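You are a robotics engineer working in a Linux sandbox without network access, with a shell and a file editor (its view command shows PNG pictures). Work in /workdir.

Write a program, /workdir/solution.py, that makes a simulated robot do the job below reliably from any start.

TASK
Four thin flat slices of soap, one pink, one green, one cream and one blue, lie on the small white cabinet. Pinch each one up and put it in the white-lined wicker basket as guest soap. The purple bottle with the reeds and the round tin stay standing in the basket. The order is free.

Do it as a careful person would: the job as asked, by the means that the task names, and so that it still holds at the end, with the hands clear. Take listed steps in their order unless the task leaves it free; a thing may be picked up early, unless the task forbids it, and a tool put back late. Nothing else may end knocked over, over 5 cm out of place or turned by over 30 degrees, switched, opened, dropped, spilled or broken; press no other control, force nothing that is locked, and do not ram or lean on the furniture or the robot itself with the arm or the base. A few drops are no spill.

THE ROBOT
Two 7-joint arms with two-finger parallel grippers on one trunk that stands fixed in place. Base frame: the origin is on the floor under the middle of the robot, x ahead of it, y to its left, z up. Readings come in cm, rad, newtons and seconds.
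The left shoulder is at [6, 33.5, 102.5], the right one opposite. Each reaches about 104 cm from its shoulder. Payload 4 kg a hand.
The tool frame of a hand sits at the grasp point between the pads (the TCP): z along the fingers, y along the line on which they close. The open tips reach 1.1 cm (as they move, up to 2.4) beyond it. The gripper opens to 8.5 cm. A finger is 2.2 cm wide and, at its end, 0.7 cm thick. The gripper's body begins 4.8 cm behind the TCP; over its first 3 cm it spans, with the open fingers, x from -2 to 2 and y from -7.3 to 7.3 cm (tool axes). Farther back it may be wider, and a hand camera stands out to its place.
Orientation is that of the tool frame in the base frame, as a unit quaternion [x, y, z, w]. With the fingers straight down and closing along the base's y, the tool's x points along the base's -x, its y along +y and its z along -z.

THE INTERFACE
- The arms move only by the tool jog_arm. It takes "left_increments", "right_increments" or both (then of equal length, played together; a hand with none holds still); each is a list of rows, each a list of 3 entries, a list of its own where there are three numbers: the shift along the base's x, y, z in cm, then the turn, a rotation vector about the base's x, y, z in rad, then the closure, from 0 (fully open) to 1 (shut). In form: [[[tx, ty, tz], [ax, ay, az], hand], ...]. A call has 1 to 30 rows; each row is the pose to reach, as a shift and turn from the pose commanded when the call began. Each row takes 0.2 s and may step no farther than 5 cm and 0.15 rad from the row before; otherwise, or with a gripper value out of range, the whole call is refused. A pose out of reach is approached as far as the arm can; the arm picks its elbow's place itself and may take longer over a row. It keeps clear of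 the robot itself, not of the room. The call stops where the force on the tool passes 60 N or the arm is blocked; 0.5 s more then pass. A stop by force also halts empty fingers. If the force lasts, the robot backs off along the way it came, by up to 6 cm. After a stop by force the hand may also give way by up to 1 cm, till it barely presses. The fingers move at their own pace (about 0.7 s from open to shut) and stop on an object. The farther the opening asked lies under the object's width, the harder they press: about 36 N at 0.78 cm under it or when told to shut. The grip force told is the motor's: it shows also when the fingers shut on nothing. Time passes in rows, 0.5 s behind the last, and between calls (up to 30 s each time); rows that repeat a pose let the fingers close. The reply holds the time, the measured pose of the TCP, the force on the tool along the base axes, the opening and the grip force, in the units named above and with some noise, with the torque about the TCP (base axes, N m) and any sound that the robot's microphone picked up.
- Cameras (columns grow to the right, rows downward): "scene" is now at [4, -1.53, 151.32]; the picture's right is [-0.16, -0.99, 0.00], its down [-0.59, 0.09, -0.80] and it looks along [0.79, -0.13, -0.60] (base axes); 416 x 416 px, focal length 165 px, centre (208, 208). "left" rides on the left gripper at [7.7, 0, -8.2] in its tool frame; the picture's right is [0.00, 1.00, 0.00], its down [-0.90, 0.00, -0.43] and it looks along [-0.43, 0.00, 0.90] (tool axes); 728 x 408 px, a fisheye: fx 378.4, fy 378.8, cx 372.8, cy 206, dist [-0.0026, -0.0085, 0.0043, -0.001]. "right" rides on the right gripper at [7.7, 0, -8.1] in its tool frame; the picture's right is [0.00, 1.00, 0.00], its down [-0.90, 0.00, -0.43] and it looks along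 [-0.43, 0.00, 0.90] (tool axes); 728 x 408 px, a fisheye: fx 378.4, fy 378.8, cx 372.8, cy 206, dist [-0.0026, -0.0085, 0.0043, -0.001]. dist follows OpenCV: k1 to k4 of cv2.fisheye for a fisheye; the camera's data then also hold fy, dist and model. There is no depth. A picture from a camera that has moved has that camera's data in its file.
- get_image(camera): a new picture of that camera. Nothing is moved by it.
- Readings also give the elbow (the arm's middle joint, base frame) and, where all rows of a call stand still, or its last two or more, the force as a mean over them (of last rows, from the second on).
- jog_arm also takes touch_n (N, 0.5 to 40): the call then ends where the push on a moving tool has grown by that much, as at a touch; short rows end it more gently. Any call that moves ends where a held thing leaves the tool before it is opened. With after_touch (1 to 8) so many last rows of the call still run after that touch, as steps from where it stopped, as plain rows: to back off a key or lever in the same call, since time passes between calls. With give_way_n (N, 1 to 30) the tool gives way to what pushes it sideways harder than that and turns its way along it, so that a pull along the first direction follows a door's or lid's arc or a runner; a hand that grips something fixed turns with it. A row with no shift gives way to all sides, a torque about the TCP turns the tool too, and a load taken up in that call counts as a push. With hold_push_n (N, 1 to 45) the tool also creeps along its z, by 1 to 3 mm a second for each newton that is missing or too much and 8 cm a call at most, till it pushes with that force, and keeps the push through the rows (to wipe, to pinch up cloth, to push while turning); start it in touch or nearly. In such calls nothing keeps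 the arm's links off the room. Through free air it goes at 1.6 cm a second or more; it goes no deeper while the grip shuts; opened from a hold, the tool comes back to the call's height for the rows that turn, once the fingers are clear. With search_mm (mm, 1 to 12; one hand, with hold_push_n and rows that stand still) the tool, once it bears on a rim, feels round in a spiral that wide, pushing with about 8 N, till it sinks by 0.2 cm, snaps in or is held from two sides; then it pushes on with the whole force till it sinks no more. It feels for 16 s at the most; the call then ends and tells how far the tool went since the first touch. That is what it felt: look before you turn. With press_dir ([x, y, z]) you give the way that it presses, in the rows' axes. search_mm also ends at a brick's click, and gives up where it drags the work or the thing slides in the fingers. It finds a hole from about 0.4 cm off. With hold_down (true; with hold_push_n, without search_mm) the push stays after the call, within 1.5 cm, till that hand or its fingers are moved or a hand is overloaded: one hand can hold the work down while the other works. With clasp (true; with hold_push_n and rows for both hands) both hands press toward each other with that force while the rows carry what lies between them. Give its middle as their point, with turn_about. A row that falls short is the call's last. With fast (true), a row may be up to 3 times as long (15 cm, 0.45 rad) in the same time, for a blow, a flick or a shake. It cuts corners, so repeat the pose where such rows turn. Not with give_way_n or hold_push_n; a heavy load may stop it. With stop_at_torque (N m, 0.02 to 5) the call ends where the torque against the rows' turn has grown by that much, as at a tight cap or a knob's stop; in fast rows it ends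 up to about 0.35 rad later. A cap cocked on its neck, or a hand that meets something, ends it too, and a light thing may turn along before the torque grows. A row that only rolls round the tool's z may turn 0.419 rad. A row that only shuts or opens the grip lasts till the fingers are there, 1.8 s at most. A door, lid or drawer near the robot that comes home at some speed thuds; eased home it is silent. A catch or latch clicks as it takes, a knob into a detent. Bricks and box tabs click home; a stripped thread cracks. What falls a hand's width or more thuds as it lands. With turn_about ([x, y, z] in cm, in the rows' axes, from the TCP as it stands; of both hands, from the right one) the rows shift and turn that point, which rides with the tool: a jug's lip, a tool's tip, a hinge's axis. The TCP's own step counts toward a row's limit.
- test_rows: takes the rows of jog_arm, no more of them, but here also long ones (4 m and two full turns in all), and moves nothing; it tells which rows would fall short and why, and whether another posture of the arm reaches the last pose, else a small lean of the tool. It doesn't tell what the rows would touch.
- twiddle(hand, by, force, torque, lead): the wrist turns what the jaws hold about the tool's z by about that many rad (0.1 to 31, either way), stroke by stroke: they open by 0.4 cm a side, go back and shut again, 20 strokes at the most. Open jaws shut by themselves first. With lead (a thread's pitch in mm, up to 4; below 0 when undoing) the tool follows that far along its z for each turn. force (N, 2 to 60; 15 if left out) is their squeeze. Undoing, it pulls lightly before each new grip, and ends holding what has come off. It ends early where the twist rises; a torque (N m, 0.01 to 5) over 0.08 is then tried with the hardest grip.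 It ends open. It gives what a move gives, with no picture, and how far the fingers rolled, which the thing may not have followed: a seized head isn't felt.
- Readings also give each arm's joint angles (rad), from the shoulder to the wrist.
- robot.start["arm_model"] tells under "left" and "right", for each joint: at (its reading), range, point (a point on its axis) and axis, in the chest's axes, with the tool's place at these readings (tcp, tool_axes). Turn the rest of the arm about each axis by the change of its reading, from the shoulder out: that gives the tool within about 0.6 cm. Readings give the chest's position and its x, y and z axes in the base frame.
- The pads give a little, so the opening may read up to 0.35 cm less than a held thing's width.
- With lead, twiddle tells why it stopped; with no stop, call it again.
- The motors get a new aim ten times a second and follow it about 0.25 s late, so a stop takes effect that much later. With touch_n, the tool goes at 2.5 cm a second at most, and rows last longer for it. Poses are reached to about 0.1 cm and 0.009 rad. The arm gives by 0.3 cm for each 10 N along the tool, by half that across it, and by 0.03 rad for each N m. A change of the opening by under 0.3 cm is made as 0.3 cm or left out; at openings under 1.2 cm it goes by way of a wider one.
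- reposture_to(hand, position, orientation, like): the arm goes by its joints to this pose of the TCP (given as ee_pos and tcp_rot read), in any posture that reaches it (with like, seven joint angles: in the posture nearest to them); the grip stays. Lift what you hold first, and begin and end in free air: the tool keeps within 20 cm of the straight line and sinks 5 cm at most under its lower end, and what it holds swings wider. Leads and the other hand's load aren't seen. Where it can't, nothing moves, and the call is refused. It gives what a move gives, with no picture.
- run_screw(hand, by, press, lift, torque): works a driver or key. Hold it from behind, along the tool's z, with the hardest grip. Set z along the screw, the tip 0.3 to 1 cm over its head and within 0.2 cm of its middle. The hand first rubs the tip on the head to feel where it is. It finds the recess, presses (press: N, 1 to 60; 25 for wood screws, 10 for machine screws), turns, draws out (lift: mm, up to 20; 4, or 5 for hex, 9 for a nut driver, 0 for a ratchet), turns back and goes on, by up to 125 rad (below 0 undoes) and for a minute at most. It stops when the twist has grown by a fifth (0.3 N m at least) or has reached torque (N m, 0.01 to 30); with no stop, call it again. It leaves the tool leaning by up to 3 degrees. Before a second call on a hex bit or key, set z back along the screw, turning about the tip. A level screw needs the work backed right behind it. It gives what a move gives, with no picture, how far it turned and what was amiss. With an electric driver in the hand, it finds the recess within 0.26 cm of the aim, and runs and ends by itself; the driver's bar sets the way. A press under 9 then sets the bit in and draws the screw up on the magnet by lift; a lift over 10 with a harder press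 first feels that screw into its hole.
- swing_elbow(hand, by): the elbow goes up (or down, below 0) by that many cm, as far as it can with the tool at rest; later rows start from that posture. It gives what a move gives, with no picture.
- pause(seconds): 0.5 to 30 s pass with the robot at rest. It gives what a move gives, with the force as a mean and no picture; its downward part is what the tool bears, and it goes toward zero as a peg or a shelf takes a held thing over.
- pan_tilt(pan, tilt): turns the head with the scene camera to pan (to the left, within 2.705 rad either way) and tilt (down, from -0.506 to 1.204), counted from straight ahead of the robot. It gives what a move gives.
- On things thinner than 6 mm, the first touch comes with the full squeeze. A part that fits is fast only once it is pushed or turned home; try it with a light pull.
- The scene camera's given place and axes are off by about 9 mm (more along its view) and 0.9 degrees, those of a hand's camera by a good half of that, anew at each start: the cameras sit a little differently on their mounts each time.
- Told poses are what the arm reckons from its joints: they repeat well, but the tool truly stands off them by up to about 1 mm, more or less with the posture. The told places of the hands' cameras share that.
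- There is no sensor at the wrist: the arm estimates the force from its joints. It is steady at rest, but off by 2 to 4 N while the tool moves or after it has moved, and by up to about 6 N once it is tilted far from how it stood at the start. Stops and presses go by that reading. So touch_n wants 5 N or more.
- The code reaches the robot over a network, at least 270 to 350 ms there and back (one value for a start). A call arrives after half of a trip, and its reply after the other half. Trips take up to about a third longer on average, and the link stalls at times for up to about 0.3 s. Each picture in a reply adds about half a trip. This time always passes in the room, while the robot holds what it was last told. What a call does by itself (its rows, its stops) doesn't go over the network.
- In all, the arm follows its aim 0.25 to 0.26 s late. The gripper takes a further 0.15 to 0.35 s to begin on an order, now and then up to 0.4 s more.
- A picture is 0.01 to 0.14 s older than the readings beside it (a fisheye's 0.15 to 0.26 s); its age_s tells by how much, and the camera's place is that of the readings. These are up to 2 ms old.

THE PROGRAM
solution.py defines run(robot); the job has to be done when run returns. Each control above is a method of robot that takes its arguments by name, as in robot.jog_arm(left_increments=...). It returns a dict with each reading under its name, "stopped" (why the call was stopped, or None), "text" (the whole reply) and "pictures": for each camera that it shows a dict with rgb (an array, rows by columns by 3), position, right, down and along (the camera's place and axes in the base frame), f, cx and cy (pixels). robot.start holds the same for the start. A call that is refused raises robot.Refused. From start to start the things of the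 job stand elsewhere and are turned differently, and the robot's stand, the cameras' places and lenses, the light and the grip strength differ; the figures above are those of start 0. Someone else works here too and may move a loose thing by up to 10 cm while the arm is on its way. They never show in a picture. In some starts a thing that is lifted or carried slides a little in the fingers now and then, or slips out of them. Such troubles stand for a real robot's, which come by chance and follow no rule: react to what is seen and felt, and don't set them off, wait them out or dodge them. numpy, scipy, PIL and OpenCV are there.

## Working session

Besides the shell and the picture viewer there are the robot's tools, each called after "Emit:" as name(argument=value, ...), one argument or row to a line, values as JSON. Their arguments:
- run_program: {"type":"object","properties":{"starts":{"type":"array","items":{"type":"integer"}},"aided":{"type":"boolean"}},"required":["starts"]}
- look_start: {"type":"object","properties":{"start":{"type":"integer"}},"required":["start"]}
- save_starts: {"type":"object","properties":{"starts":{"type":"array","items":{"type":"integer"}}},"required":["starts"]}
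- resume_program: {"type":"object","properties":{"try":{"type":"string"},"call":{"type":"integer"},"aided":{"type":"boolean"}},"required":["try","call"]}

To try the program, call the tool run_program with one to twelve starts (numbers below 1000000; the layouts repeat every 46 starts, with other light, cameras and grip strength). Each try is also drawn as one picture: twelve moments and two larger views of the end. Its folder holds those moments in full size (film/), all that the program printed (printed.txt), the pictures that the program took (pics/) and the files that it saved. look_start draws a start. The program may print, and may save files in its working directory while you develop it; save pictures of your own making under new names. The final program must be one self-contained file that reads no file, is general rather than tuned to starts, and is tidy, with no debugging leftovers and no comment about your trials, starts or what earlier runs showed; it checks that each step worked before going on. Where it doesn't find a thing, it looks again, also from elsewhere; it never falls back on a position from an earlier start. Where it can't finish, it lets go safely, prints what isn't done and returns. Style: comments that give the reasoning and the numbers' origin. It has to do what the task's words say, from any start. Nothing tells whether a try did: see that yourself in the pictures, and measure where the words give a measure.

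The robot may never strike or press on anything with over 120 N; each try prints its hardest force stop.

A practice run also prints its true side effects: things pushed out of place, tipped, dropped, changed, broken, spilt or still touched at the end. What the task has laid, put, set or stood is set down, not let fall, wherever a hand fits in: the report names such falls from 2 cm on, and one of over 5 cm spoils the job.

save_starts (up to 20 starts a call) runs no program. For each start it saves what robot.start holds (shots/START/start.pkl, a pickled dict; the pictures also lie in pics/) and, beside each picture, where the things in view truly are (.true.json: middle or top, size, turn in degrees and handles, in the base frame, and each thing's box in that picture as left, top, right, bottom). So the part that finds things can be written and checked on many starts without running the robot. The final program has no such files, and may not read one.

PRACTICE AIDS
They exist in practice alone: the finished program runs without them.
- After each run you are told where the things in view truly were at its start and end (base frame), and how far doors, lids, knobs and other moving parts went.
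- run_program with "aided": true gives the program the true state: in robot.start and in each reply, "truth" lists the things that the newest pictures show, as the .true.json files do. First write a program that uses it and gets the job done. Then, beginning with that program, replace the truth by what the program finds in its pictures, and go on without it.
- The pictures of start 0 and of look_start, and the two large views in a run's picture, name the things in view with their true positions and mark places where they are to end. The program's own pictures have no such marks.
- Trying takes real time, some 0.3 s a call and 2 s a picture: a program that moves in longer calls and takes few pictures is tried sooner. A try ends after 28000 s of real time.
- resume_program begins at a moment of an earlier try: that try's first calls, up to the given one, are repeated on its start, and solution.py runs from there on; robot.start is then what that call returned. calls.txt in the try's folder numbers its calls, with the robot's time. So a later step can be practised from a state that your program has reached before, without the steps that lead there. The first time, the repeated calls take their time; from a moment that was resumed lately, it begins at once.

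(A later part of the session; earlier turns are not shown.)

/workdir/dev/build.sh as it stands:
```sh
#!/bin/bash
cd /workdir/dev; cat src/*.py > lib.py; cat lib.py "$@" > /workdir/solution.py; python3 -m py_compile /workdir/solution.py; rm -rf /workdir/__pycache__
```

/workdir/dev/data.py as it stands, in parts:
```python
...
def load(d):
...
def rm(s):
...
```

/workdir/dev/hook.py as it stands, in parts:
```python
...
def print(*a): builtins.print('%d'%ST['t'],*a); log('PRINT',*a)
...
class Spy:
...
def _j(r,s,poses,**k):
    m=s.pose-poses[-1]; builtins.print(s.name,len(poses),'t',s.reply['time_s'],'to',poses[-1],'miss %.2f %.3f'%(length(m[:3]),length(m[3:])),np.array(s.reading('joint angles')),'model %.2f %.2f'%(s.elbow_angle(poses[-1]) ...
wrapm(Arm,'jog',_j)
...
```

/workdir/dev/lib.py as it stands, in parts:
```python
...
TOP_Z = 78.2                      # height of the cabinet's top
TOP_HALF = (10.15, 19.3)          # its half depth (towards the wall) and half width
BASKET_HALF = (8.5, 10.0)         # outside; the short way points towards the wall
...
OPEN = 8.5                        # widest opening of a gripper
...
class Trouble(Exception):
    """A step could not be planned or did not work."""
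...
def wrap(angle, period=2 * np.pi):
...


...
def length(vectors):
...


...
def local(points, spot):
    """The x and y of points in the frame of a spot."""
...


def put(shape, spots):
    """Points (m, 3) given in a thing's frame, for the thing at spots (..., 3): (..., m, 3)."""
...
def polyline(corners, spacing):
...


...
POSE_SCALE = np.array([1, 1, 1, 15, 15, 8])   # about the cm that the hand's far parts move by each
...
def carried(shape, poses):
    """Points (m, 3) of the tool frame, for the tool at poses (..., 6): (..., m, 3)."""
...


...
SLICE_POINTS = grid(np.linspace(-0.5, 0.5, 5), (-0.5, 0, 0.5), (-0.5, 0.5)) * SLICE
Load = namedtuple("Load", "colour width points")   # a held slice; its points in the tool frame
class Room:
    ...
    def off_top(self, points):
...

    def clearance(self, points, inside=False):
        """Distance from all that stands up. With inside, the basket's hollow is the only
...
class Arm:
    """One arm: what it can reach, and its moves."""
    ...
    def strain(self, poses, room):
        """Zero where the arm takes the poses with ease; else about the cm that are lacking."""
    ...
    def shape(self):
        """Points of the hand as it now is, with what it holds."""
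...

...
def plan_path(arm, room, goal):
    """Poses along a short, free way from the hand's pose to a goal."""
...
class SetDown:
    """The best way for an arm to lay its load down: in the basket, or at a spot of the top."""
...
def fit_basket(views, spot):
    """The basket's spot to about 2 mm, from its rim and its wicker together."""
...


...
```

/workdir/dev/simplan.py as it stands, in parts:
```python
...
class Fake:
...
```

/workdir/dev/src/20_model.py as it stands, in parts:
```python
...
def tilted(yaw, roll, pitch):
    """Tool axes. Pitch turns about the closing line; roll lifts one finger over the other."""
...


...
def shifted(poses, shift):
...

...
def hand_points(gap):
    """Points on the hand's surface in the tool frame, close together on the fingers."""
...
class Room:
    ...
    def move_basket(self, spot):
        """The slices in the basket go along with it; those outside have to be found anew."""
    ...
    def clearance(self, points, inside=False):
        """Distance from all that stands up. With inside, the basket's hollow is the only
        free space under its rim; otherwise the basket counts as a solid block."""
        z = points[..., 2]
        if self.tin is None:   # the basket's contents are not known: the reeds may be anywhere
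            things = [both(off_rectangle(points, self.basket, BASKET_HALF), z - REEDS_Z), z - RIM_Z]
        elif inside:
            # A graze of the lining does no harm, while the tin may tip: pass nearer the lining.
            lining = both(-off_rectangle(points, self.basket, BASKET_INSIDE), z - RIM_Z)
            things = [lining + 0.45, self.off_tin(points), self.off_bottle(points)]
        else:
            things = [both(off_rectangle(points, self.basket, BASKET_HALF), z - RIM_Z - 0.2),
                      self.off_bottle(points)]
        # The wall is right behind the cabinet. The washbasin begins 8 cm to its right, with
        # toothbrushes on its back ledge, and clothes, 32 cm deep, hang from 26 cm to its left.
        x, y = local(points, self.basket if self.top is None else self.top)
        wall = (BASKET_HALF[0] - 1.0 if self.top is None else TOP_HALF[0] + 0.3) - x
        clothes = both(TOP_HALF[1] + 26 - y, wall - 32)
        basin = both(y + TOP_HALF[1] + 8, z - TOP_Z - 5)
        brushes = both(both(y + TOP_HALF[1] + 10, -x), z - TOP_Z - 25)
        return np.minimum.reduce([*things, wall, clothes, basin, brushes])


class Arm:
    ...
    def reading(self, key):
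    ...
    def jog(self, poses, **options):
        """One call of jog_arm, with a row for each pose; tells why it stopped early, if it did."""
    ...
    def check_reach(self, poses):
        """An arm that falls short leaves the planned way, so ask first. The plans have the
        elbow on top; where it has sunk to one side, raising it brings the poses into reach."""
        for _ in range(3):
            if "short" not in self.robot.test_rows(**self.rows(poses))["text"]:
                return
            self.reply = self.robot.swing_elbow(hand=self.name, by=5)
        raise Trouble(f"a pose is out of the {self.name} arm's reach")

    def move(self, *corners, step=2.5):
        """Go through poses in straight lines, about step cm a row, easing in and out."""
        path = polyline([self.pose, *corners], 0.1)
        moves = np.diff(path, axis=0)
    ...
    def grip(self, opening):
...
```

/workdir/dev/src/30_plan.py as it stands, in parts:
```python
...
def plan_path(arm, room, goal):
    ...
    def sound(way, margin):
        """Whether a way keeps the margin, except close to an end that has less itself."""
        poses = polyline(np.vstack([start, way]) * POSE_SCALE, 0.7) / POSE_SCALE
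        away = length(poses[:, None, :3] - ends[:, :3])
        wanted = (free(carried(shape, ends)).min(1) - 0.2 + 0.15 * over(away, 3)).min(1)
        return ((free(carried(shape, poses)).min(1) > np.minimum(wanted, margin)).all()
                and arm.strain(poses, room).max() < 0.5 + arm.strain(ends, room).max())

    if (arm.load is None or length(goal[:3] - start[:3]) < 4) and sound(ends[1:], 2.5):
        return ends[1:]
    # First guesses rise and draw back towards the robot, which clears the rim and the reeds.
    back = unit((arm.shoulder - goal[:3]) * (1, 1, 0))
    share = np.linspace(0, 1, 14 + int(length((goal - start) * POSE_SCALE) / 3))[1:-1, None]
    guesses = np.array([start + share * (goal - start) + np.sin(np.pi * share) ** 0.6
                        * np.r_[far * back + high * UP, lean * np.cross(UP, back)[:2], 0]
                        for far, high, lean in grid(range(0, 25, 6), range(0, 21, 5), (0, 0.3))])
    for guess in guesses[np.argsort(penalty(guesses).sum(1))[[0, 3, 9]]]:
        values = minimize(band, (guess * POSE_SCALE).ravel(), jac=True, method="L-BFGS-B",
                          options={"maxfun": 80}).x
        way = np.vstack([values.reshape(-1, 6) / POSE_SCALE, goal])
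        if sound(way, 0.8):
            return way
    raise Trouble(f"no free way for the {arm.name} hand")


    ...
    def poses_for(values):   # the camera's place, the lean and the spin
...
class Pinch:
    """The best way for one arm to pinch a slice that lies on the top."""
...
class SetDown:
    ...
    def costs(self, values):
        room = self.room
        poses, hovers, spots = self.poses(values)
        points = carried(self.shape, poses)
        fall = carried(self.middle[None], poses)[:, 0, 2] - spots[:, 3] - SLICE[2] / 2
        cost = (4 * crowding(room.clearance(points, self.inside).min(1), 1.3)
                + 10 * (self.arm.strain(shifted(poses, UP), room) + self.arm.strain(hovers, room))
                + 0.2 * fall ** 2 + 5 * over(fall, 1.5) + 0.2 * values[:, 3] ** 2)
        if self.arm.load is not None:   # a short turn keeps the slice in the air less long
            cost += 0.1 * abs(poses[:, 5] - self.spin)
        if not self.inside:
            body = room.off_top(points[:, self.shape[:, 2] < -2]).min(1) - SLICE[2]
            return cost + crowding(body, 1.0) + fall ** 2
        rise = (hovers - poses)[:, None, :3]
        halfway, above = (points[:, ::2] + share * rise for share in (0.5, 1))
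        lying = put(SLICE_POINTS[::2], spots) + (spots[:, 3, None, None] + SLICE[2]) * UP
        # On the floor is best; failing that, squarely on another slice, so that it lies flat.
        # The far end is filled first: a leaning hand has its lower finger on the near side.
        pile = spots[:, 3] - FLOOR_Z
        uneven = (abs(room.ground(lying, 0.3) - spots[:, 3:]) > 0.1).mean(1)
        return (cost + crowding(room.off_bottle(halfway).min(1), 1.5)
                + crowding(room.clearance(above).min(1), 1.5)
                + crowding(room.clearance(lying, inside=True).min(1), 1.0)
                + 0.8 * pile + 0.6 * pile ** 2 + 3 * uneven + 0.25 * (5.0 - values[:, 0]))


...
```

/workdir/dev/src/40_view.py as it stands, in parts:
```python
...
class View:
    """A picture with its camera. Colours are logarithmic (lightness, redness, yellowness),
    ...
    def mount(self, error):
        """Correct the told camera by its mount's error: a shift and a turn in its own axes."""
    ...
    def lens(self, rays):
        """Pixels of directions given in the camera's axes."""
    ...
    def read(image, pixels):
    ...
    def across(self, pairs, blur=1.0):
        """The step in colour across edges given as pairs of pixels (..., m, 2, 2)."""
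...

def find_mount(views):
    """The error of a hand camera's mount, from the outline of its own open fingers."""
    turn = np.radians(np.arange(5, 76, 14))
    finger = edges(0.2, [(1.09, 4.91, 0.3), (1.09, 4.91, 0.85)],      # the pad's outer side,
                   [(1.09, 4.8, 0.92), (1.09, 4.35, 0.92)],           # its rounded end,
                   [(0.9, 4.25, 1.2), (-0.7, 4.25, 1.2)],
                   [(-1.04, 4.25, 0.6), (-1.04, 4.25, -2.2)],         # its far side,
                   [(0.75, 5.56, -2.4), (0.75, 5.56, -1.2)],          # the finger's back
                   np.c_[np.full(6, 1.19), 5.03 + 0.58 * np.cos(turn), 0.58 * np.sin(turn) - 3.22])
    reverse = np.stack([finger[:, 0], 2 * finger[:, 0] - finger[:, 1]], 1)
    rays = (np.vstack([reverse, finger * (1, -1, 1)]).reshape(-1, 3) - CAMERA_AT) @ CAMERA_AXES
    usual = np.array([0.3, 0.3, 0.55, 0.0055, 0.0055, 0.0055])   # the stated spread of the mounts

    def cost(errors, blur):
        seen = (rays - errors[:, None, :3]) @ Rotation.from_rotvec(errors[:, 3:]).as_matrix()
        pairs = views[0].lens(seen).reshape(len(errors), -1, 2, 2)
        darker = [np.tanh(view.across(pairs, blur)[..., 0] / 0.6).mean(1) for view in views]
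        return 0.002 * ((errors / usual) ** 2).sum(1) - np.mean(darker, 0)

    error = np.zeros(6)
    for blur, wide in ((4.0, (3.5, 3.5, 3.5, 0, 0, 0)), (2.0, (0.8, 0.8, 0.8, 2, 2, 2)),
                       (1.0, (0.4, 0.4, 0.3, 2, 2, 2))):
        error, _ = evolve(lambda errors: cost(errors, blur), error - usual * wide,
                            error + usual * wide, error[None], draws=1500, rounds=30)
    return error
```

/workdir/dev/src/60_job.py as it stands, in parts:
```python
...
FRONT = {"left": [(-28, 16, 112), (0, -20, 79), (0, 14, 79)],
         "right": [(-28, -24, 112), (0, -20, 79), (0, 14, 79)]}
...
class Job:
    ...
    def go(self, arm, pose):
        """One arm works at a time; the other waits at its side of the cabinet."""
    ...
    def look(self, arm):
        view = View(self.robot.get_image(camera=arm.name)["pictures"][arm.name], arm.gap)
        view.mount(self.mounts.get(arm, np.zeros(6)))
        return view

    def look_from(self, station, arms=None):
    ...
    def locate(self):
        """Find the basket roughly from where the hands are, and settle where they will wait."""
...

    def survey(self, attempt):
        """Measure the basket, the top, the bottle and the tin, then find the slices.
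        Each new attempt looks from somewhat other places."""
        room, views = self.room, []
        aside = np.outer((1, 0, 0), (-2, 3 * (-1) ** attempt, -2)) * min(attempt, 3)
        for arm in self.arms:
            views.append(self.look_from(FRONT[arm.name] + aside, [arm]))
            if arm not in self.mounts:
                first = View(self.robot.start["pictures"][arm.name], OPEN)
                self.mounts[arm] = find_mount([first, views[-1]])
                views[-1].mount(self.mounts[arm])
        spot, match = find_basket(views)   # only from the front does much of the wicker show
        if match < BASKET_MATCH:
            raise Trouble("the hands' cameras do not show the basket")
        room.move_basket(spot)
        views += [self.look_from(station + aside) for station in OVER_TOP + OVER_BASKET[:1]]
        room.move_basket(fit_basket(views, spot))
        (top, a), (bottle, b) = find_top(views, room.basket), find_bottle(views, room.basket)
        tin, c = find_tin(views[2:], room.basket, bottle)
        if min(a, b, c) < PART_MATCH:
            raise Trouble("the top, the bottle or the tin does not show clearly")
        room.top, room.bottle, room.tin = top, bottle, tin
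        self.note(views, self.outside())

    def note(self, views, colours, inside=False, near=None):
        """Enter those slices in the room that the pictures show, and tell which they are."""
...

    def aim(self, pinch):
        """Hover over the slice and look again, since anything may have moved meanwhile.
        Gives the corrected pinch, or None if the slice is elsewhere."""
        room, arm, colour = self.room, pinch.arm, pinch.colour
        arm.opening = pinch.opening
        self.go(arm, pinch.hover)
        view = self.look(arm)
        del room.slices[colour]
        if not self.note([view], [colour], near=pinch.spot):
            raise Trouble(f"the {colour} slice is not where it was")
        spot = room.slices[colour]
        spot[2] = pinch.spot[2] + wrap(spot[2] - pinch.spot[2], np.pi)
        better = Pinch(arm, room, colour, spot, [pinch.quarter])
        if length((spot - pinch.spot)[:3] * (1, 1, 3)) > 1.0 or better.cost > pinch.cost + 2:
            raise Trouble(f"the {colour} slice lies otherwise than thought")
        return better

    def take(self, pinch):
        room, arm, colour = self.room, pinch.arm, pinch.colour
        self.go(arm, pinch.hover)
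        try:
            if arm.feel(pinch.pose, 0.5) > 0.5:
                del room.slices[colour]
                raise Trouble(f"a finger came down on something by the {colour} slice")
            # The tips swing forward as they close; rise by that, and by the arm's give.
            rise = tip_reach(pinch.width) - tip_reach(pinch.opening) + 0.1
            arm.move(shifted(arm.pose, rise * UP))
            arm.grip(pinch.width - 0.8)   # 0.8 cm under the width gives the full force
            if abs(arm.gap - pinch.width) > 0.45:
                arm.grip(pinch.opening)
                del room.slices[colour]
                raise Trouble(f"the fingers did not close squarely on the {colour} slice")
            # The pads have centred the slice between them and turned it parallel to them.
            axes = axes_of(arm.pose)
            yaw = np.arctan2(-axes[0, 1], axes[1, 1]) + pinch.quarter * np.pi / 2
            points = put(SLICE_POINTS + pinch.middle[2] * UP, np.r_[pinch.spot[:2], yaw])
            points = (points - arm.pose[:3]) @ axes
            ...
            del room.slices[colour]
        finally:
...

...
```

```bash
cd /workdir/dev && cut -c1-220 ../runs/013_start25/log.txt | head -60; grep -n "" ../runs/013_start25/jog.txt | tail -22 | cut -c1-260
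```

```text
   0.0    basket [57.66 63.45  0.83] 2.15 
   0.0 survey
  19.3    basket [57.34 64.11  0.81] 1.85 err 0.28/0.03
  59.0    top [59.6  59.06  0.79] 0.54 
  59.0    bottle [63.36 64.21  0.  ] 0.44 err 0.22/0.44
  59.0    tin [56.08 64.52  0.6 ] 0.70 err 0.29/0.02
  59.0    #6 top pink 0.69 [69.3  53.97  2.6 ] err 0.26/0.06 dz 0.0 tilt 0 | green 0.77 [76.51 54.36  2.74] err 0.28/0.05 dz 0.0 tilt 0 | cream 0.55 [62.11 44.83  1.92] err 0.31/0.02 dz 0.0 tilt 0 | blue 0.74 [46.98 70.9
  59.0    basket [57.64 64.05  0.84] err 0.06/0.00 mounts [ 0.17 -0.45 -0.18 -0.    0.    0.01] [-0.28  0.05 -0.82  0.01 -0.    0.  ]
  59.0    laying [  0.29 402.54]
  59.0 hover cream left q 0 cost 0.00 [62.11 44.83  1.92 78.2 ] [  0.   0. 110.]
  76.2    #7 near cream 0.69 [61.91 44.73  1.95] err 0.13/0.01 dz 0.0 tilt 0 |
  76.2 take cost 0.00 [  0.   0. 112.]
  86.1    feel -0.05 [0.2, 0.8, -0.2] gap 3.85 stopped in row 15 (left hand): the force on the tool changed
  89.6    grip 1.8 -> 2.59 22.6
  92.2 over cream
  92.2    laying [  0.52 402.54]
 100.9    inhand [0.11 0.11 0.03] tilt 25 gap 2.59
 100.9    tin_in_place True 0.68
 100.9 lay left inside cost 0.56 [3.85 5.36] [56.24 70.5   2.28 78.7 ] [ 14. -21. 130.]
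 112.4    feel -0.16 [0.4, 0.4, 0.6] gap 2.59 stopped in row 17 (left hand): the force on the tool changed
 113.8    grip 1.8 -> 2.59 22.5
 117.3    grip 3.2 -> 3.18 0.1
 121.0 search cream
 124.3    #9 top green 0.00   | pink 0.01   | blue 0.41 [47.17 70.87  2.05] err 0.08/0.31 dz 0.0 tilt 0 | cream 0.38 [47.44 56.85  2.21] err 15.99/0.08 dz -0.5 tilt 0 |
 124.3    #9 in cream 0.81 [56.36 70.33  2.29] err 0.26/0.00 dz 0.0 tilt 0 |
 124.3    laying [  1.09 405.94]
 124.3 hover pink left q 0 cost 0.48 [69.3  53.97  2.6  78.2 ] [  1.  -5. 150.]
 134.9    #10 near pink 0.79 [69.23 53.86  2.66] err 0.14/0.00 dz 0.0 tilt 0 |
 134.9 take cost 0.30 [  1.  -4. 154.]
 144.7    feel -0.08 [-2.6, -0.4, 5.2] gap 3.85 NO TOUCH
 148.7    grip 1.8 -> 2.59 22.5
 151.2 over pink
 151.2    laying [  1.37 405.94]
 159.2    inhand [ 0.01  0.1  -0.01] tilt 9 gap 2.59
 159.2    tin_in_place True 0.72
 159.2 lay left inside cost 1.33 [0.94 5.93] [53.87 68.72  2.29 78.7 ] [  5. -12. 131.]
 170.1    feel -0.06 [0.3, 1.3, 1.5] gap 2.59 stopped in row 15 (left hand): the force on the tool changed
 171.5    grip 1.8 -> 2.59 22.6
 175.0    grip 3.2 -> 3.18 0.1
 178.8 search pink
 183.8    #12 top green 0.70 [76.67 54.4   2.62] err 0.41/0.07 dz 0.0 tilt 0 | blue 0.49 [47.39 71.03  2.36] err 0.30/0.01 dz 0.0 tilt 0 | pink 0.01   |
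 183.8    #12 in pink 0.80 [53.86 68.64  2.27] err 0.35/0.02 dz 0.0 tilt 0 |
 183.8    laying [  1.8  408.09]
 183.8 hover blue left q 2 cost 0.11 [47.39 71.03  2.36 78.2 ] [ -8.  -9. 317.]
 194.4    #13 near blue 0.79 [47.19 71.14  2.38] err 0.34/0.02 dz 0.0 tilt 0 |
 194.4 take cost 0.05 [ -8.  -9. 317.]
 202.7    feel -0.07 [0.1, -0.7, 0.3] gap 3.81 stopped in row 16 (left hand): the force on the tool changed
 206.4    grip 1.8 -> 2.59 22.9
 208.9 over blue
 208.9    laying [  1.8  408.09]
 216.0    inhand [-0.25 -0.07 -0.02] tilt 20 gap 2.59
 216.0    tin_in_place True 0.65
 216.0 lay left inside cost 1.76 [4.02 5.35] [56.36 70.62 -0.82 79.7 ] [  9. -18. 312.]
 227.1    feel -0.03 [1.0, 0.9, -0.8] gap 2.59 stopped in row 18 (left hand): the force on the tool changed
 228.5    grip 1.8 -> 2.59 22.2
 232.0    grip 3.2 -> 3.18 0.1
 235.5 search blue
 243.7    #15 top green 0.00   | blue 0.00   |
 243.7    #15 in blue 0.80 [56.42 70.19  2.28] err 0.12/0.02 dz 0.0 tilt 0 |
 243.7    laying [  2.15 411.83]
147:extra {'left_mean force': [0.38, 0.44, 1.16], 'right_mean force': [-0.38, 0.21, -0.41], "left joints allow a turn about the tool's z of": [1.222, -5.934]}
148:left 3 t 267.8 to [75.98 53.44 80.84  0.31 -0.25  0.89] miss 0.13 0.004 [-0.52  1.21 -0.95  1.03  1.31  1.16  1.81] model 1.02 2.21 gap 4.17 [0.7, 0.4, 2.5]  
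149:extra {"left joints allow a turn about the tool's z of": [1.222, -5.934]}
150:left 7 t 270.4 to [74.95 52.25 85.28  0.3  -0.25  0.9 ] miss 0.18 0.004 [-0.53  1.13 -0.96  1.06  1.26  1.2   1.82] model 1.06 2.22 gap 4.17 [2.8, 2.0, 1.2]  
151:extra {"left joints allow a turn about the tool's z of": [2.269, -4.887]}
152:left 12 t 303.9 to [66.29 41.13 83.44  0.39  0.06  1.72] miss 0.04 0.008 [-0.27  1.11 -0.84  1.07  1.09  1.5   0.87] model 1.08 1.19 gap 4.09 [-0.1, 0.7, -1.1]  
153:extra {"left joints allow a turn about the tool's z of": [2.269, -5.061]}
154:left 5 t 306.7 to [66.22 41.62 81.94  0.39  0.06  1.72] miss 0.06 0.006 [-0.28  1.13 -0.82  1.09  1.1   1.47  0.85] model 1.09 1.18 gap 4.09 [1.2, -0.7, -1.1] {'touch_n': 8} 
155:extra {"left joints allow a turn about the tool's z of": [2.269, -5.061], 'stopped in row 14 (left hand)': "the force on the tool changed by as much as was asked; the commanded pose now lies on the row's line, as far along as the tool got"}
156:left 19 t 310.3 to [66.22 41.62 80.14  0.39  0.06  1.72] miss 0.88 0.011 [-0.28  1.13 -0.82  1.11  1.11  1.44  0.84] model 1.10 1.16 gap 4.09 [1.0, 0.6, 0.8] {'touch_n': 6} stopped in row 14 (left hand): the force on the tool changed by as much as was aske
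157:extra {'left_mean force': [0.92, 0.74, 0.5], 'right_mean force': [0.35, 0.0, -0.12], "left joints allow a turn about the tool's z of": [2.269, -5.061]}
158:left 3 t 311.8 to [66.24 41.56 81.02  0.39  0.05  1.72] miss 0.02 0.004 [-0.28  1.13 -0.82  1.11  1.11  1.44  0.84] model 1.11 1.17 gap 4.09 [0.9, 0.8, 0.5]  
159:extra {"left joints allow a turn about the tool's z of": [2.269, -5.061]}
160:left 3 t 313.5 to [66.25 41.57 81.11  0.39  0.05  1.72] miss 0.13 0.000 [-0.28  1.13 -0.82  1.12  1.11  1.44  0.84] model 1.11 1.17 gap 4.09 [0.5, 1.4, -0.1]  
161:extra {'left_mean force': [0.57, 1.34, -0.04], 'right_mean force': [0.35, -0.01, -0.08], "left joints allow a turn about the tool's z of": [2.269, -5.061]}
162:left 3 t 315.3 to [66.19 41.68 81.13  0.39  0.05  1.72] miss 0.02 0.000 [-0.28  1.13 -0.82  1.12  1.11  1.44  0.84] model 1.11 1.17 gap 4.55 [0.5, 1.4, 0.0]  
163:extra {"left joints allow a turn about the tool's z of": [2.269, -4.887]}
164:left 5 t 317.4 to [66.29 41.13 83.44  0.39  0.06  1.72] miss 0.07 0.005 [-0.27  1.1  -0.82  1.08  1.08  1.49  0.87] model 1.08 1.19 gap 4.55 [0.4, 0.0, -0.7]  
165:extra {"left joints allow a turn about the tool's z of": [2.269, -6.109]}
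166:left 13 t 321.6 to [44.26 55.22 96.15  0.19  0.03  1.71] miss 0.03 0.005 [-1.11  0.64 -1.16  1.7   0.81  1.3   1.17] model 1.71 1.70 gap 4.55 [-0.3, 0.5, -0.8]  
167:extra {"left joints allow a turn about the tool's z of": [1.396, -5.585]}
168:left 13 t 325.3 to [ 22.71  70.49 108.49   0.     0.     1.73] miss 0.06 0.005 [-1.97  0.62 -1.49  1.44  0.62  1.63  1.97] model 1.46 2.55 gap 4.55 [-0.1, 0.7, 0.0]  
```

```bash
cd /workdir/dev && sed -n 60,85p ../runs/013_start25/log.txt | cut -c1-200; cat > t9.py <<'E'
from data import *
from simplan import Fake
import lib,time
S=load('013_start25'); s=S[-1]; room=rm(s); rb=Fake(25); arm=Arm(rb,'left')
class A(Arm):
    pose=None; gap=4.1
a=A.__new__(A); a.__dict__.update(arm.__dict__); a.pose=np.array([74.95,52.25,85.28,.3,-.25,.9])
a.load=Load('green',4.0,SLICE_POINTS[:,[1,0,2]]+[0,0,1.8])
d=SetDown(a,room,a.load); print(d.cost,d.hover)
print('strain ends',a.strain(np.array([a.pose,d.hover]),room))
om=lib.minimize
def mm(f,x,**k):
    r=om(f,x,**k); way=np.vstack([a.pose,r.x.reshape(-1,6)/POSE_SCALE,d.hover]); P=polyline(way*POSE_SCALE,1.5)/POSE_SCALE
    pts=carried(a.shape(),P); print('f',r.fun,r.nfev); print(' free',np.minimum(room.clearance(pts),room.off_top(pts)-1).min(1).round(1)); print(' strain',a.strain(P,room).round(1)); return r
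lib.minimize=mm
t=time.time()
try: plan_path(a,room,d.hover)
except Trouble as e: print(e)
print(time.time()-t)
E
python3 t9.py
```

```text
 243.7    laying [  2.15 411.83]
 243.7 hover green left q 3 cost 2.81 [76.67 54.4   2.62 78.2 ] [ 17. -16.  45.]
 254.1    #16 near green 0.78 [76.33 54.18  2.74] err 0.10/0.06 dz 0.0 tilt 0 |
 254.1 take cost 2.72 [ 17. -14.  51.]
 264.3    feel -0.05 [-0.3, 1.1, 0.2] gap 5.21 stopped in row 15 (left hand): the force on the tool changed
 267.8    grip 3.2 -> 4.17 23.0
 270.4 over green
 270.4    laying [  2.6  411.83]
 270.4 PRINT Trouble: no free way for the left hand.
 270.4 over green
 270.4    laying [  2.6  411.83]
 270.4 PRINT Trouble: no free way for the left hand.
 270.4 over green
 270.4    laying [  2.6  411.83]
 270.4 PRINT Trouble: no free way for the left hand.
 270.4 over green
 270.4    laying [  2.6  411.83]
 270.4 PRINT Trouble: no free way for the left hand.
 270.4 over green
 270.4    laying [  2.6  411.83]
 270.4 PRINT Trouble: no free way for the left hand.
 270.4 over green
 270.4    laying [  2.6  411.83]
 270.4 PRINT Trouble: no free way for the left hand.
 270.4 over green
 270.4    laying [  2.6  411.83]
2.9797410063607552 [51.83 67.47 91.5   0.    0.09  5.52]
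strain ends [0. 0.]
f 34.85803458679116 81
 free [2.1 2.5 2.9 3.  3.1 3.3 3.4 3.6 3.6 3.6 3.6 3.6 3.7 3.8 4.  3.9 3.7 3.5 3.3 3.1 3.  2.9 2.9 2.8 2.9 2.8 2.4 2.2 2.2 2.3 2.6 2.9 2.9 1.7 0.9 0.5 0.6 0.5 0.5 1.1 2.1 2.9
 2.5 2.2 1.9 1.8 2.  2.4 2.7 2.6 2.6 2.6 2.8 2.9 2.8 2.3 1.8]
 strain [0. 0. 0. 0. 0. 0. 0. 0. 0. 0. 0. 0. 0. 0. 0. 0. 0. 0. 0. 0. 0. 0. 0. 0. 0. 0. 0. 0. 0. 0. 0. 0. 0. 0. 0. 0. 0. 0. 0. 0. 0. 0. 0. 0. 0. 0. 0. 0. 0. 0. 0. 0. 0. 0. 0. 0.
 0.]
f 34.85920770815176 81
 free [2.1 2.5 2.9 3.  3.1 3.3 3.4 3.6 3.6 3.6 3.6 3.6 3.7 3.8 4.  3.8 3.6 3.4 3.3 3.1 3.  2.9 2.9 2.8 2.9 2.8 2.4 2.2 2.1 2.3 2.6 2.9 2.8 1.7 0.8 0.5 0.6 0.5 0.5 1.1 2.2 2.9
 2.5 2.2 1.9 1.8 2.  2.4 2.7 2.6 2.6 2.6 2.8 2.9 2.8 2.3 1.8]
 strain [0. 0. 0. 0. 0. 0. 0. 0. 0. 0. 0. 0. 0. 0. 0. 0. 0. 0. 0. 0. 0. 0. 0. 0. 0. 0. 0. 0. 0. 0. 0. 0. 0. 0. 0. 0. 0. 0. 0. 0. 0. 0. 0. 0. 0. 0. 0. 0. 0. 0. 0. 0. 0. 0. 0. 0.
 0.]
f 34.86078031695021 82
 free [2.1 2.5 2.9 3.  3.1 3.3 3.4 3.6 3.7 3.6 3.6 3.6 3.7 3.8 4.  3.9 3.7 3.5 3.3 3.1 3.  2.9 2.9 2.8 2.9 2.8 2.4 2.1 2.1 2.3 2.6 2.9 2.7 1.6 0.8 0.5 0.6 0.5 0.6 1.2 2.3 2.9
 2.5 2.2 1.9 1.8 2.  2.4 2.7 2.6 2.6 2.6 2.8 2.9 2.8 2.3 1.8]
 strain [0. 0. 0. 0. 0. 0. 0. 0. 0. 0. 0. 0. 0. 0. 0. 0. 0. 0. 0. 0. 0. 0. 0. 0. 0. 0. 0. 0. 0. 0. 0. 0. 0. 0. 0. 0. 0. 0. 0. 0. 0. 0. 0. 0. 0. 0. 0. 0. 0. 0. 0. 0. 0. 0. 0. 0.
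 0.]
no free way for the left hand
1.0581448078155518
```

```bash
cd /workdir/dev && python3 - <<'E'
import re
def sub(f,a,b):
    s=open(f).read(); assert s.count(a)==1,(f,a,s.count(a)); open(f,'w').write(s.replace(a,b))
sub('src/30_plan.py','''        values = minimize(band, (guess * POSE_SCALE).ravel(), jac=True, method="L-BFGS-B",
                          options={"maxfun": 80}).x
        way = np.vstack([values.reshape(-1, 6) / POSE_SCALE, goal])
        if sound(way, 0.8):
            return way
''','''        for _ in range(3):
            values = minimize(band, (guess * POSE_SCALE).ravel(), jac=True, method="L-BFGS-B",
                              options={"maxfun": 80}).x
            way = np.vstack([start, values.reshape(-1, 6) / POSE_SCALE, goal])
            if sound(way, 1.0):
                return way[1:]
            # The band may have cut a corner between two poses: put new ones in between.
            guess = np.hstack([way[:-1], (way[:-1] + way[1:]) / 2]).reshape(-1, 6)[1:]
''')
sub('src/30_plan.py','poses = polyline(np.vstack([start, way]) * POSE_SCALE, 0.7) / POSE_SCALE','poses = polyline(way * POSE_SCALE, 0.7) / POSE_SCALE')
sub('src/30_plan.py','and sound(ends[1:], 2.5):','and sound(ends, 2.5):')
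sub('src/40_view.py','''def find_mount(views):
    """The error of a hand camera's mount, from the outline of its own open fingers."""
''','''def find_mount(pictures):
    """The error of a hand camera's mount, from the outline of its own open fingers."""
    # Only the fingers are dark in all pictures, so keep the lightest value of each pixel.
    view = View({**pictures[0], "rgb": np.max([picture["rgb"] for picture in pictures], 0)})
''')
sub('src/40_view.py','''        pairs = views[0].lens(seen).reshape(len(errors), -1, 2, 2)
        darker = [np.tanh(view.across(pairs, blur)[..., 0] / 0.6).mean(1) for view in views]
        return 0.002 * ((errors / usual) ** 2).sum(1) - np.mean(darker, 0)
''','''        pairs = view.lens(seen).reshape(len(errors), -1, 2, 2)
        darker = np.tanh(view.across(pairs, blur)[..., 0] / 0.6).mean(1)
        return 0.002 * ((errors / usual) ** 2).sum(1) - darker
''')
sub('src/40_view.py','''                            error + usual * wide, error[None]''','''                          error + usual * wide, error[None]''')
sub('src/60_job.py','''        room, views = self.room, []
        aside = np.outer((1, 0, 0), (-2, 3 * (-1) ** attempt, -2)) * min(attempt, 3)
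        for arm in self.arms:
            views.append(self.look_from(FRONT[arm.name] + aside, [arm]))
            if arm not in self.mounts:
                first = View(self.robot.start["pictures"][arm.name], OPEN)
                self.mounts[arm] = find_mount([first, views[-1]])
                views[-1].mount(self.mounts[arm])
''','''        room = self.room
        aside = np.outer((1, 0, 0), (-2, 3 * (-1) ** attempt, -2)) * min(attempt, 3)
        views = [self.look_from(FRONT[arm.name] + aside, [arm]) for arm in self.arms]
''')
sub('src/60_job.py','''        room.move_basket(fit_basket(views, spot))
''','''        if not self.mounts:
            self.calibrate(views)
        room.move_basket(fit_basket(views, spot))
''')
sub('src/60_job.py','''        view = View(self.robot.get_image(camera=arm.name)["pictures"][arm.name], arm.gap)
''','''        picture = self.robot.get_image(camera=arm.name)["pictures"][arm.name]
        view = View({**picture, "camera": arm.name}, arm.gap)
''')
sub('src/60_job.py','''    def survey(self, attempt):''','''    def calibrate(self, views):
        """Find how the cameras sit on the hands, from views with open fingers; correct those."""
        for arm in self.arms:
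            own = [view for view in views if view.picture["camera"] == arm.name]
            self.mounts[arm] = find_mount([self.robot.start["pictures"][arm.name],
                                           *(view.picture for view in own)])
            for view in own:
                view.mount(self.mounts[arm])

    def survey(self, attempt):''')
E
cat > wall.py <<'E'

def run(robot):
    job=Job(Spy(robot)); job.locate(); job.survey(0); room=job.room; arm=job.arms[1]
    print('top',room.top)
    arm.grip(0.0)
    for y,z in ((-14,83),(-14,97)):
        axes=tilted(np.array([room.top[2]+np.pi]),np.zeros(1),np.array([0.9]))
        if axes[0,0,2]<0: axes=tilted(np.array([room.top[2]+np.pi]),np.zeros(1),np.array([-0.9]))
        p=arm.poses_for(put([(TOP_HALF[0]-6,y,z)],room.top),axes)[0]
        job.go(arm,p)
        st=arm.jog(np.linspace(arm.pose,shifted(arm.pose,np.array([6.,0,0])),31)[1:],touch_n=6)
        pts=carried(arm.shape(),arm.pose); print(st,arm.pose,arm.reading('contact_force'),'xmax',pts[:,0].max(),'local',local(pts,room.top)[0].max())
        job.look(arm)
        arm.move(p)
E
./build.sh hook.py wall.py
```

```text
(no output)
```

Emit:
run_program(
  starts=[1],
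  aided=true,
)

```text
start 1: the program ran to its end; ended at 109 s after 54 calls; force stops 0; side effects: none; picture: runs/014_start1/film.png
truly, at the start (base frame, cm): soap end middle [77.6, -20.1, 78.7], turned 52.0 degrees; wicker basket top [70.6, -0.5, 78.7], turned 0.0 degrees; soap end middle [67.1, -15.4, 78.7], turned -111.0 degrees; soap end middle [70.0, -21.6, 78.7], turned 137.0 degrees; soap end middle [82.8, 12.0, 78.7], turned 92.0 degrees; diffuser flower middle [74.2, -5.6, 88.9], turned -20.0 degrees; patterned tin middle [69.6, 1.0, 82.9], turned -12.0 degrees; diffuser reed middle [74.2, -3.7, 90.0], turned -155.0 degrees; diffuser reed middle [73.8, -4.2, 89.8], turned -110.0 degrees; diffuser reed middle [74.9, -3.7, 90.2], turned 160.0 degrees; diffuser reed middle [73.8, -4.9, 89.6], turned -65.0 degrees; diffuser reed middle [75.0, -5.3, 90.8], turned 25.0 degrees; diffuser reed middle [75.4, -4.2, 90.4], turned 115.0 degrees; diffuser reed middle [75.4, -4.8, 90.6], turned 70.0 degrees; wicker basket middle [70.6, -0.5, 82.6], turned 3.0 degrees
truly, at the end (base frame, cm): soap end middle [77.6, -20.1, 78.7], turned 52.0 degrees; wicker basket top [70.6, -0.5, 78.7], turned 0.0 degrees; soap end middle [67.1, -15.4, 78.7], turned -111.0 degrees; soap end middle [70.0, -21.6, 78.7], turned 137.0 degrees; soap end middle [82.8, 12.0, 78.7], turned 92.0 degrees; diffuser flower middle [74.2, -5.6, 88.9], turned -20.0 degrees; diffuser reed middle [75.0, -5.3, 90.8], turned 25.0 degrees; diffuser reed middle [75.4, -4.8, 90.6], turned 70.0 degrees; diffuser reed middle [75.4, -4.2, 90.4], turned 115.0 degrees; diffuser reed middle [73.8, -4.9, 89.6], turned -65.0 degrees; diffuser reed middle [73.8, -4.2, 89.8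], turned -110.0 degrees; diffuser reed middle [74.9, -3.7, 90.2], turned 160.0 degrees; diffuser reed middle [74.2, -3.7, 90.0], turned -155.0 degrees; reed diffuser bottle middle [74.6, -4.5, 84.1], turned -20.0 degrees; tongue cleaner middle [82.7, -42.0, 91.3], turned 1.0 degrees; toothbrush middle [81.5, -43.1, 90.0], turned -59.0 degrees
truly, parts that move: basin tap lever turns from 0 (shut) to 25 (open) degrees: -0 at the start, -0 to -0 on the way, -0 at the end; tap head turns from -40 (shut) to 40 (open) degrees: -0 at the start, -0 to -0 on the way, -0 at the end; pop-up plug slides from 0 (shut) to 11 (open) mm: -0 at the start, -0 to -0 on the way, -0 at the end; soap pump slides from 0 (shut) to 11 (open) mm: -0 at the start, -0 to -0 on the way, -0 at the end
69 top [73.66 -5.58 -0.  ]
94 stopped in row 30 (right hand): the force on the tool changed by as much as was asked; the commanded pose now lies on the row's line, as far along as the tool got [ 83.43 -19.61  83.03  -0.    -0.9   -3.15] [-1.9, 1.0, 1.5] xmax 86.06744832223517 local 12.459924785865889
106 stopped in row 30 (right hand): the force on the tool changed by as much as was asked; the commanded pose now lies on the row's line, as far along as the tool got [ 83.42 -19.6   97.06   0.    -0.9   -3.15] [-2.4, 0.5, 0.7] xmax 86.05684640131199 local 12.450489897552202
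```

```bash
cd /workdir/dev && cat > wall.py <<'E'

def run(robot):
    job=Job(Spy(robot)); job.locate(); job.survey(0); room=job.room; arm=job.arms[0]
    print('top',room.top)
    arm.grip(0.0)
    for y,z in ((-15,82),(-15,93)):
        out=np.array([np.cos(room.top[2]),np.sin(room.top[2]),0])
        axes=tilted(np.array([room.top[2]+np.pi]),np.zeros(1),np.array([0.9]))
        if axes[0,:,2]@out<0: axes=tilted(np.array([room.top[2]+np.pi]),np.zeros(1),np.array([-0.9]))
        p=arm.poses_for(put([(TOP_HALF[0]-3,y,z)],room.top),axes)[0]
        job.go(arm,p)
        st=arm.jog(np.linspace(arm.pose,shifted(arm.pose,4.5*out),31)[1:],touch_n=6)
        pts=carried(arm.shape(),arm.pose); print(st[:20],arm.pose,arm.reading('contact_force'),'local',local(pts,room.top)[0].max())
        job.look(arm)
        arm.move(p)
E
./build.sh hook.py wall.py
```

```text
(no output)
```

Emit:
run_program(
  starts=[25],
  aided=true,
)

```text
start 25: the program ran to its end; ended at 87 s after 46 calls; force stops 0; side effects: none; picture: runs/015_start25/film.png
truly, at the start (base frame, cm): soap end middle [69.1, 53.8, 78.7], turned -28.0 degrees; soap end middle [76.4, 54.1, 78.7], turned -26.0 degrees; soap end middle [61.9, 44.6, 78.7], turned 111.0 degrees; soap end middle [47.2, 70.8, 78.7], turned 135.0 degrees; diffuser flower middle [63.8, 62.9, 88.9], turned 25.0 degrees
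truly, at the end (base frame, cm): wicker basket top [57.6, 64.0, 78.7], turned 45.0 degrees; soap end middle [61.9, 44.6, 78.7], turned 111.0 degrees; diffuser flower middle [63.8, 62.9, 88.9], turned 25.0 degrees; diffuser reed middle [64.2, 63.7, 90.8], turned 70.0 degrees; diffuser reed middle [64.1, 64.3, 90.6], turned 115.0 degrees; diffuser reed middle [63.0, 63.2, 89.6], turned -20.0 degrees; diffuser reed middle [62.5, 63.6, 89.8], turned -65.0 degrees; diffuser reed middle [62.5, 64.2, 90.0], turned -110.0 degrees; reed diffuser bottle middle [63.3, 64.0, 84.1], turned 25.0 degrees; tongue cleaner middle [91.7, 39.4, 91.3], turned 46.0 degrees; toothbrush middle [91.7, 37.8, 90.0], turned -14.0 degrees; wicker basket middle [57.6, 64.0, 82.6], turned 48.0 degrees; patterned tin middle [55.9, 64.3, 82.9], turned 33.0 degrees; toothbrush holder middle [91.7, 35.8, 84.9], turned 45.0 degrees; toothbrush middle [93.8, 34.5, 89.9], turned 22.0 degrees; toothbrush middle [95.0, 35.8, 89.8], turned 74.0 degrees
57 top [59.63 59.03  0.79]
74 stopped in row 18 (l [76.94 55.21 82.03  0.64 -0.63  3.93] [0.1, 0.5, 1.2] local 12.107519147999762
84 stopped in row 19 (l [76.92 55.27 92.97  0.64 -0.63  3.93] [0.9, 0.0, 1.2] local 12.136153006852513
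```

```bash
cd /workdir/dev && cat > sub.py <<'E'
def sub(f,a,b):
    f='/workdir/dev/src/'+f if not f.startswith('/') else f
    s=open(f).read(); assert s.count(a)==1,(f,a,s.count(a)); open(f,'w').write(s.replace(a,b))
E
python3 - <<'E'
from sub import sub
sub('20_model.py','''        # The wall is right behind the cabinet. The''','''        # The wall is 1.8 cm behind the cabinet. The''')
sub('20_model.py','(BASKET_HALF[0] - 1.0 if self.top is None else TOP_HALF[0] + 0.3) - x','(BASKET_HALF[0] - 1.0 if self.top is None else TOP_HALF[0] + 1.8) - x')
E
./build.sh hook.py; cat > t10.py <<'E'
from data import *
from simplan import Fake
S=load('013_start1'); room=rm(S[-1]); rb=Fake(1)
for h in('left','right'):
    a=Arm(rb,h)
    for q in range(4):
        p=Pinch(a,room,'blue',np.r_[82.8,12,np.radians(92),TOP_Z],[q]); pts=carried(hand_points(p.opening),p.pose)
        print(h,q,'%.2f'%p.cost,np.degrees(p.pose[3:]).round(),'clr %.2f'%room.clearance(pts).min(),a.strain(p.pose[None],room))
E
python3 t10.py; python3 t9.py | grep -v "^ *[0-9. ]*\]\?$" | cut -c1-100
```

```text
left 0 31.41 [-37. -20. 106.] clr -0.65 [0.]
left 1 35.63 [ -6. -28. 186.] clr -0.48 [0.]
left 2 54.32 [-27. -16. 285.] clr -1.24 [0.]
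left 3 4.65 [ -1. -19.   6.] clr 0.31 [0.]
right 0 143.63 [  34.  -15. -281.] clr -1.84 [5.57]
right 1 53.02 [   2.  -38. -164.] clr -0.96 [0.05]
right 2 126.14 [  31.  -16. -103.] clr -1.69 [4.8]
right 3 54.86 [  7. -34.   7.] clr -1.09 [0.04]
3.1522585750314036 [51.66 67.61 91.42 -0.05  0.04  5.53]
strain ends [0. 0.]
f 34.83602410223938 81
 free [3.4 3.6 3.8 3.9 4.1 4.  3.8 3.7 3.6 3.6 3.6 3.6 3.7 3.8 3.9 3.8 3.7 3.5 3.3 3.1 3.  2.9 2.9 2
 strain [0. 0. 0. 0. 0. 0. 0. 0. 0. 0. 0. 0. 0. 0. 0. 0. 0. 0. 0. 0. 0. 0. 0. 0. 0. 0. 0. 0. 0. 0. 0
f 26.62705650077139 82
 free [3.4 3.3 3.2 3.1 3.  3.  3.  3.  3.  3.  3.1 3.2 3.4 3.6 3.7 3.8 3.7 3.7 3.7 3.8 3.9 3.5 3.1 2
 strain [0. 0. 0. 0. 0. 0. 0. 0. 0. 0. 0. 0. 0. 0. 0. 0. 0. 0. 0. 0. 0. 0. 0. 0. 0. 0. 0. 0. 0. 0. 0
f 29.87989068112361 82
 free [3.4 3.3 3.2 3.1 3.  3.  2.9 2.9 3.  3.  3.  3.  3.  3.  3.  3.  3.  3.  3.  3.  3.  3.  3.  3
 strain [0. 0. 0. 0. 0. 0. 0. 0. 0. 0. 0. 0. 0. 0. 0. 0. 0. 0. 0. 0. 0. 0. 0. 0. 0. 0. 0. 0. 0. 0. 0
```

```bash
cd /workdir/dev && python3 - <<'E'
from sub import sub
s=open('src/60_job.py').read()
a=s[s.index('    def aim(self'):s.index('    def take(self')]
sub('60_job.py',a,'''    def aim(self, pinch):
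        """Hover over the slice and look again, since anything may have moved meanwhile.
        Gives the corrected pinch."""
        room, arm, colour = self.room, pinch.arm, pinch.colour
        arm.opening = pinch.opening
        for _ in range(3):
            self.go(arm, pinch.hover)
            view = self.look(arm)
            del room.slices[colour]
            if not self.note([view], [colour], near=pinch.spot):
                raise Trouble(f"the {colour} slice is not where it was")
            spot = room.slices[colour]
            spot[2] = pinch.spot[2] + wrap(spot[2] - pinch.spot[2], np.pi)
            old, pinch = pinch, Pinch(arm, room, colour, spot, [pinch.quarter])
            if pinch.cost > old.cost + 2:
                break
            if length((spot - old.spot)[:3] * (1, 1, 3)) < 1.0:
                return pinch
        raise Trouble(f"the {colour} slice lies otherwise than thought")

''')
E
./build.sh hook.py
```

```text
(no output)
```

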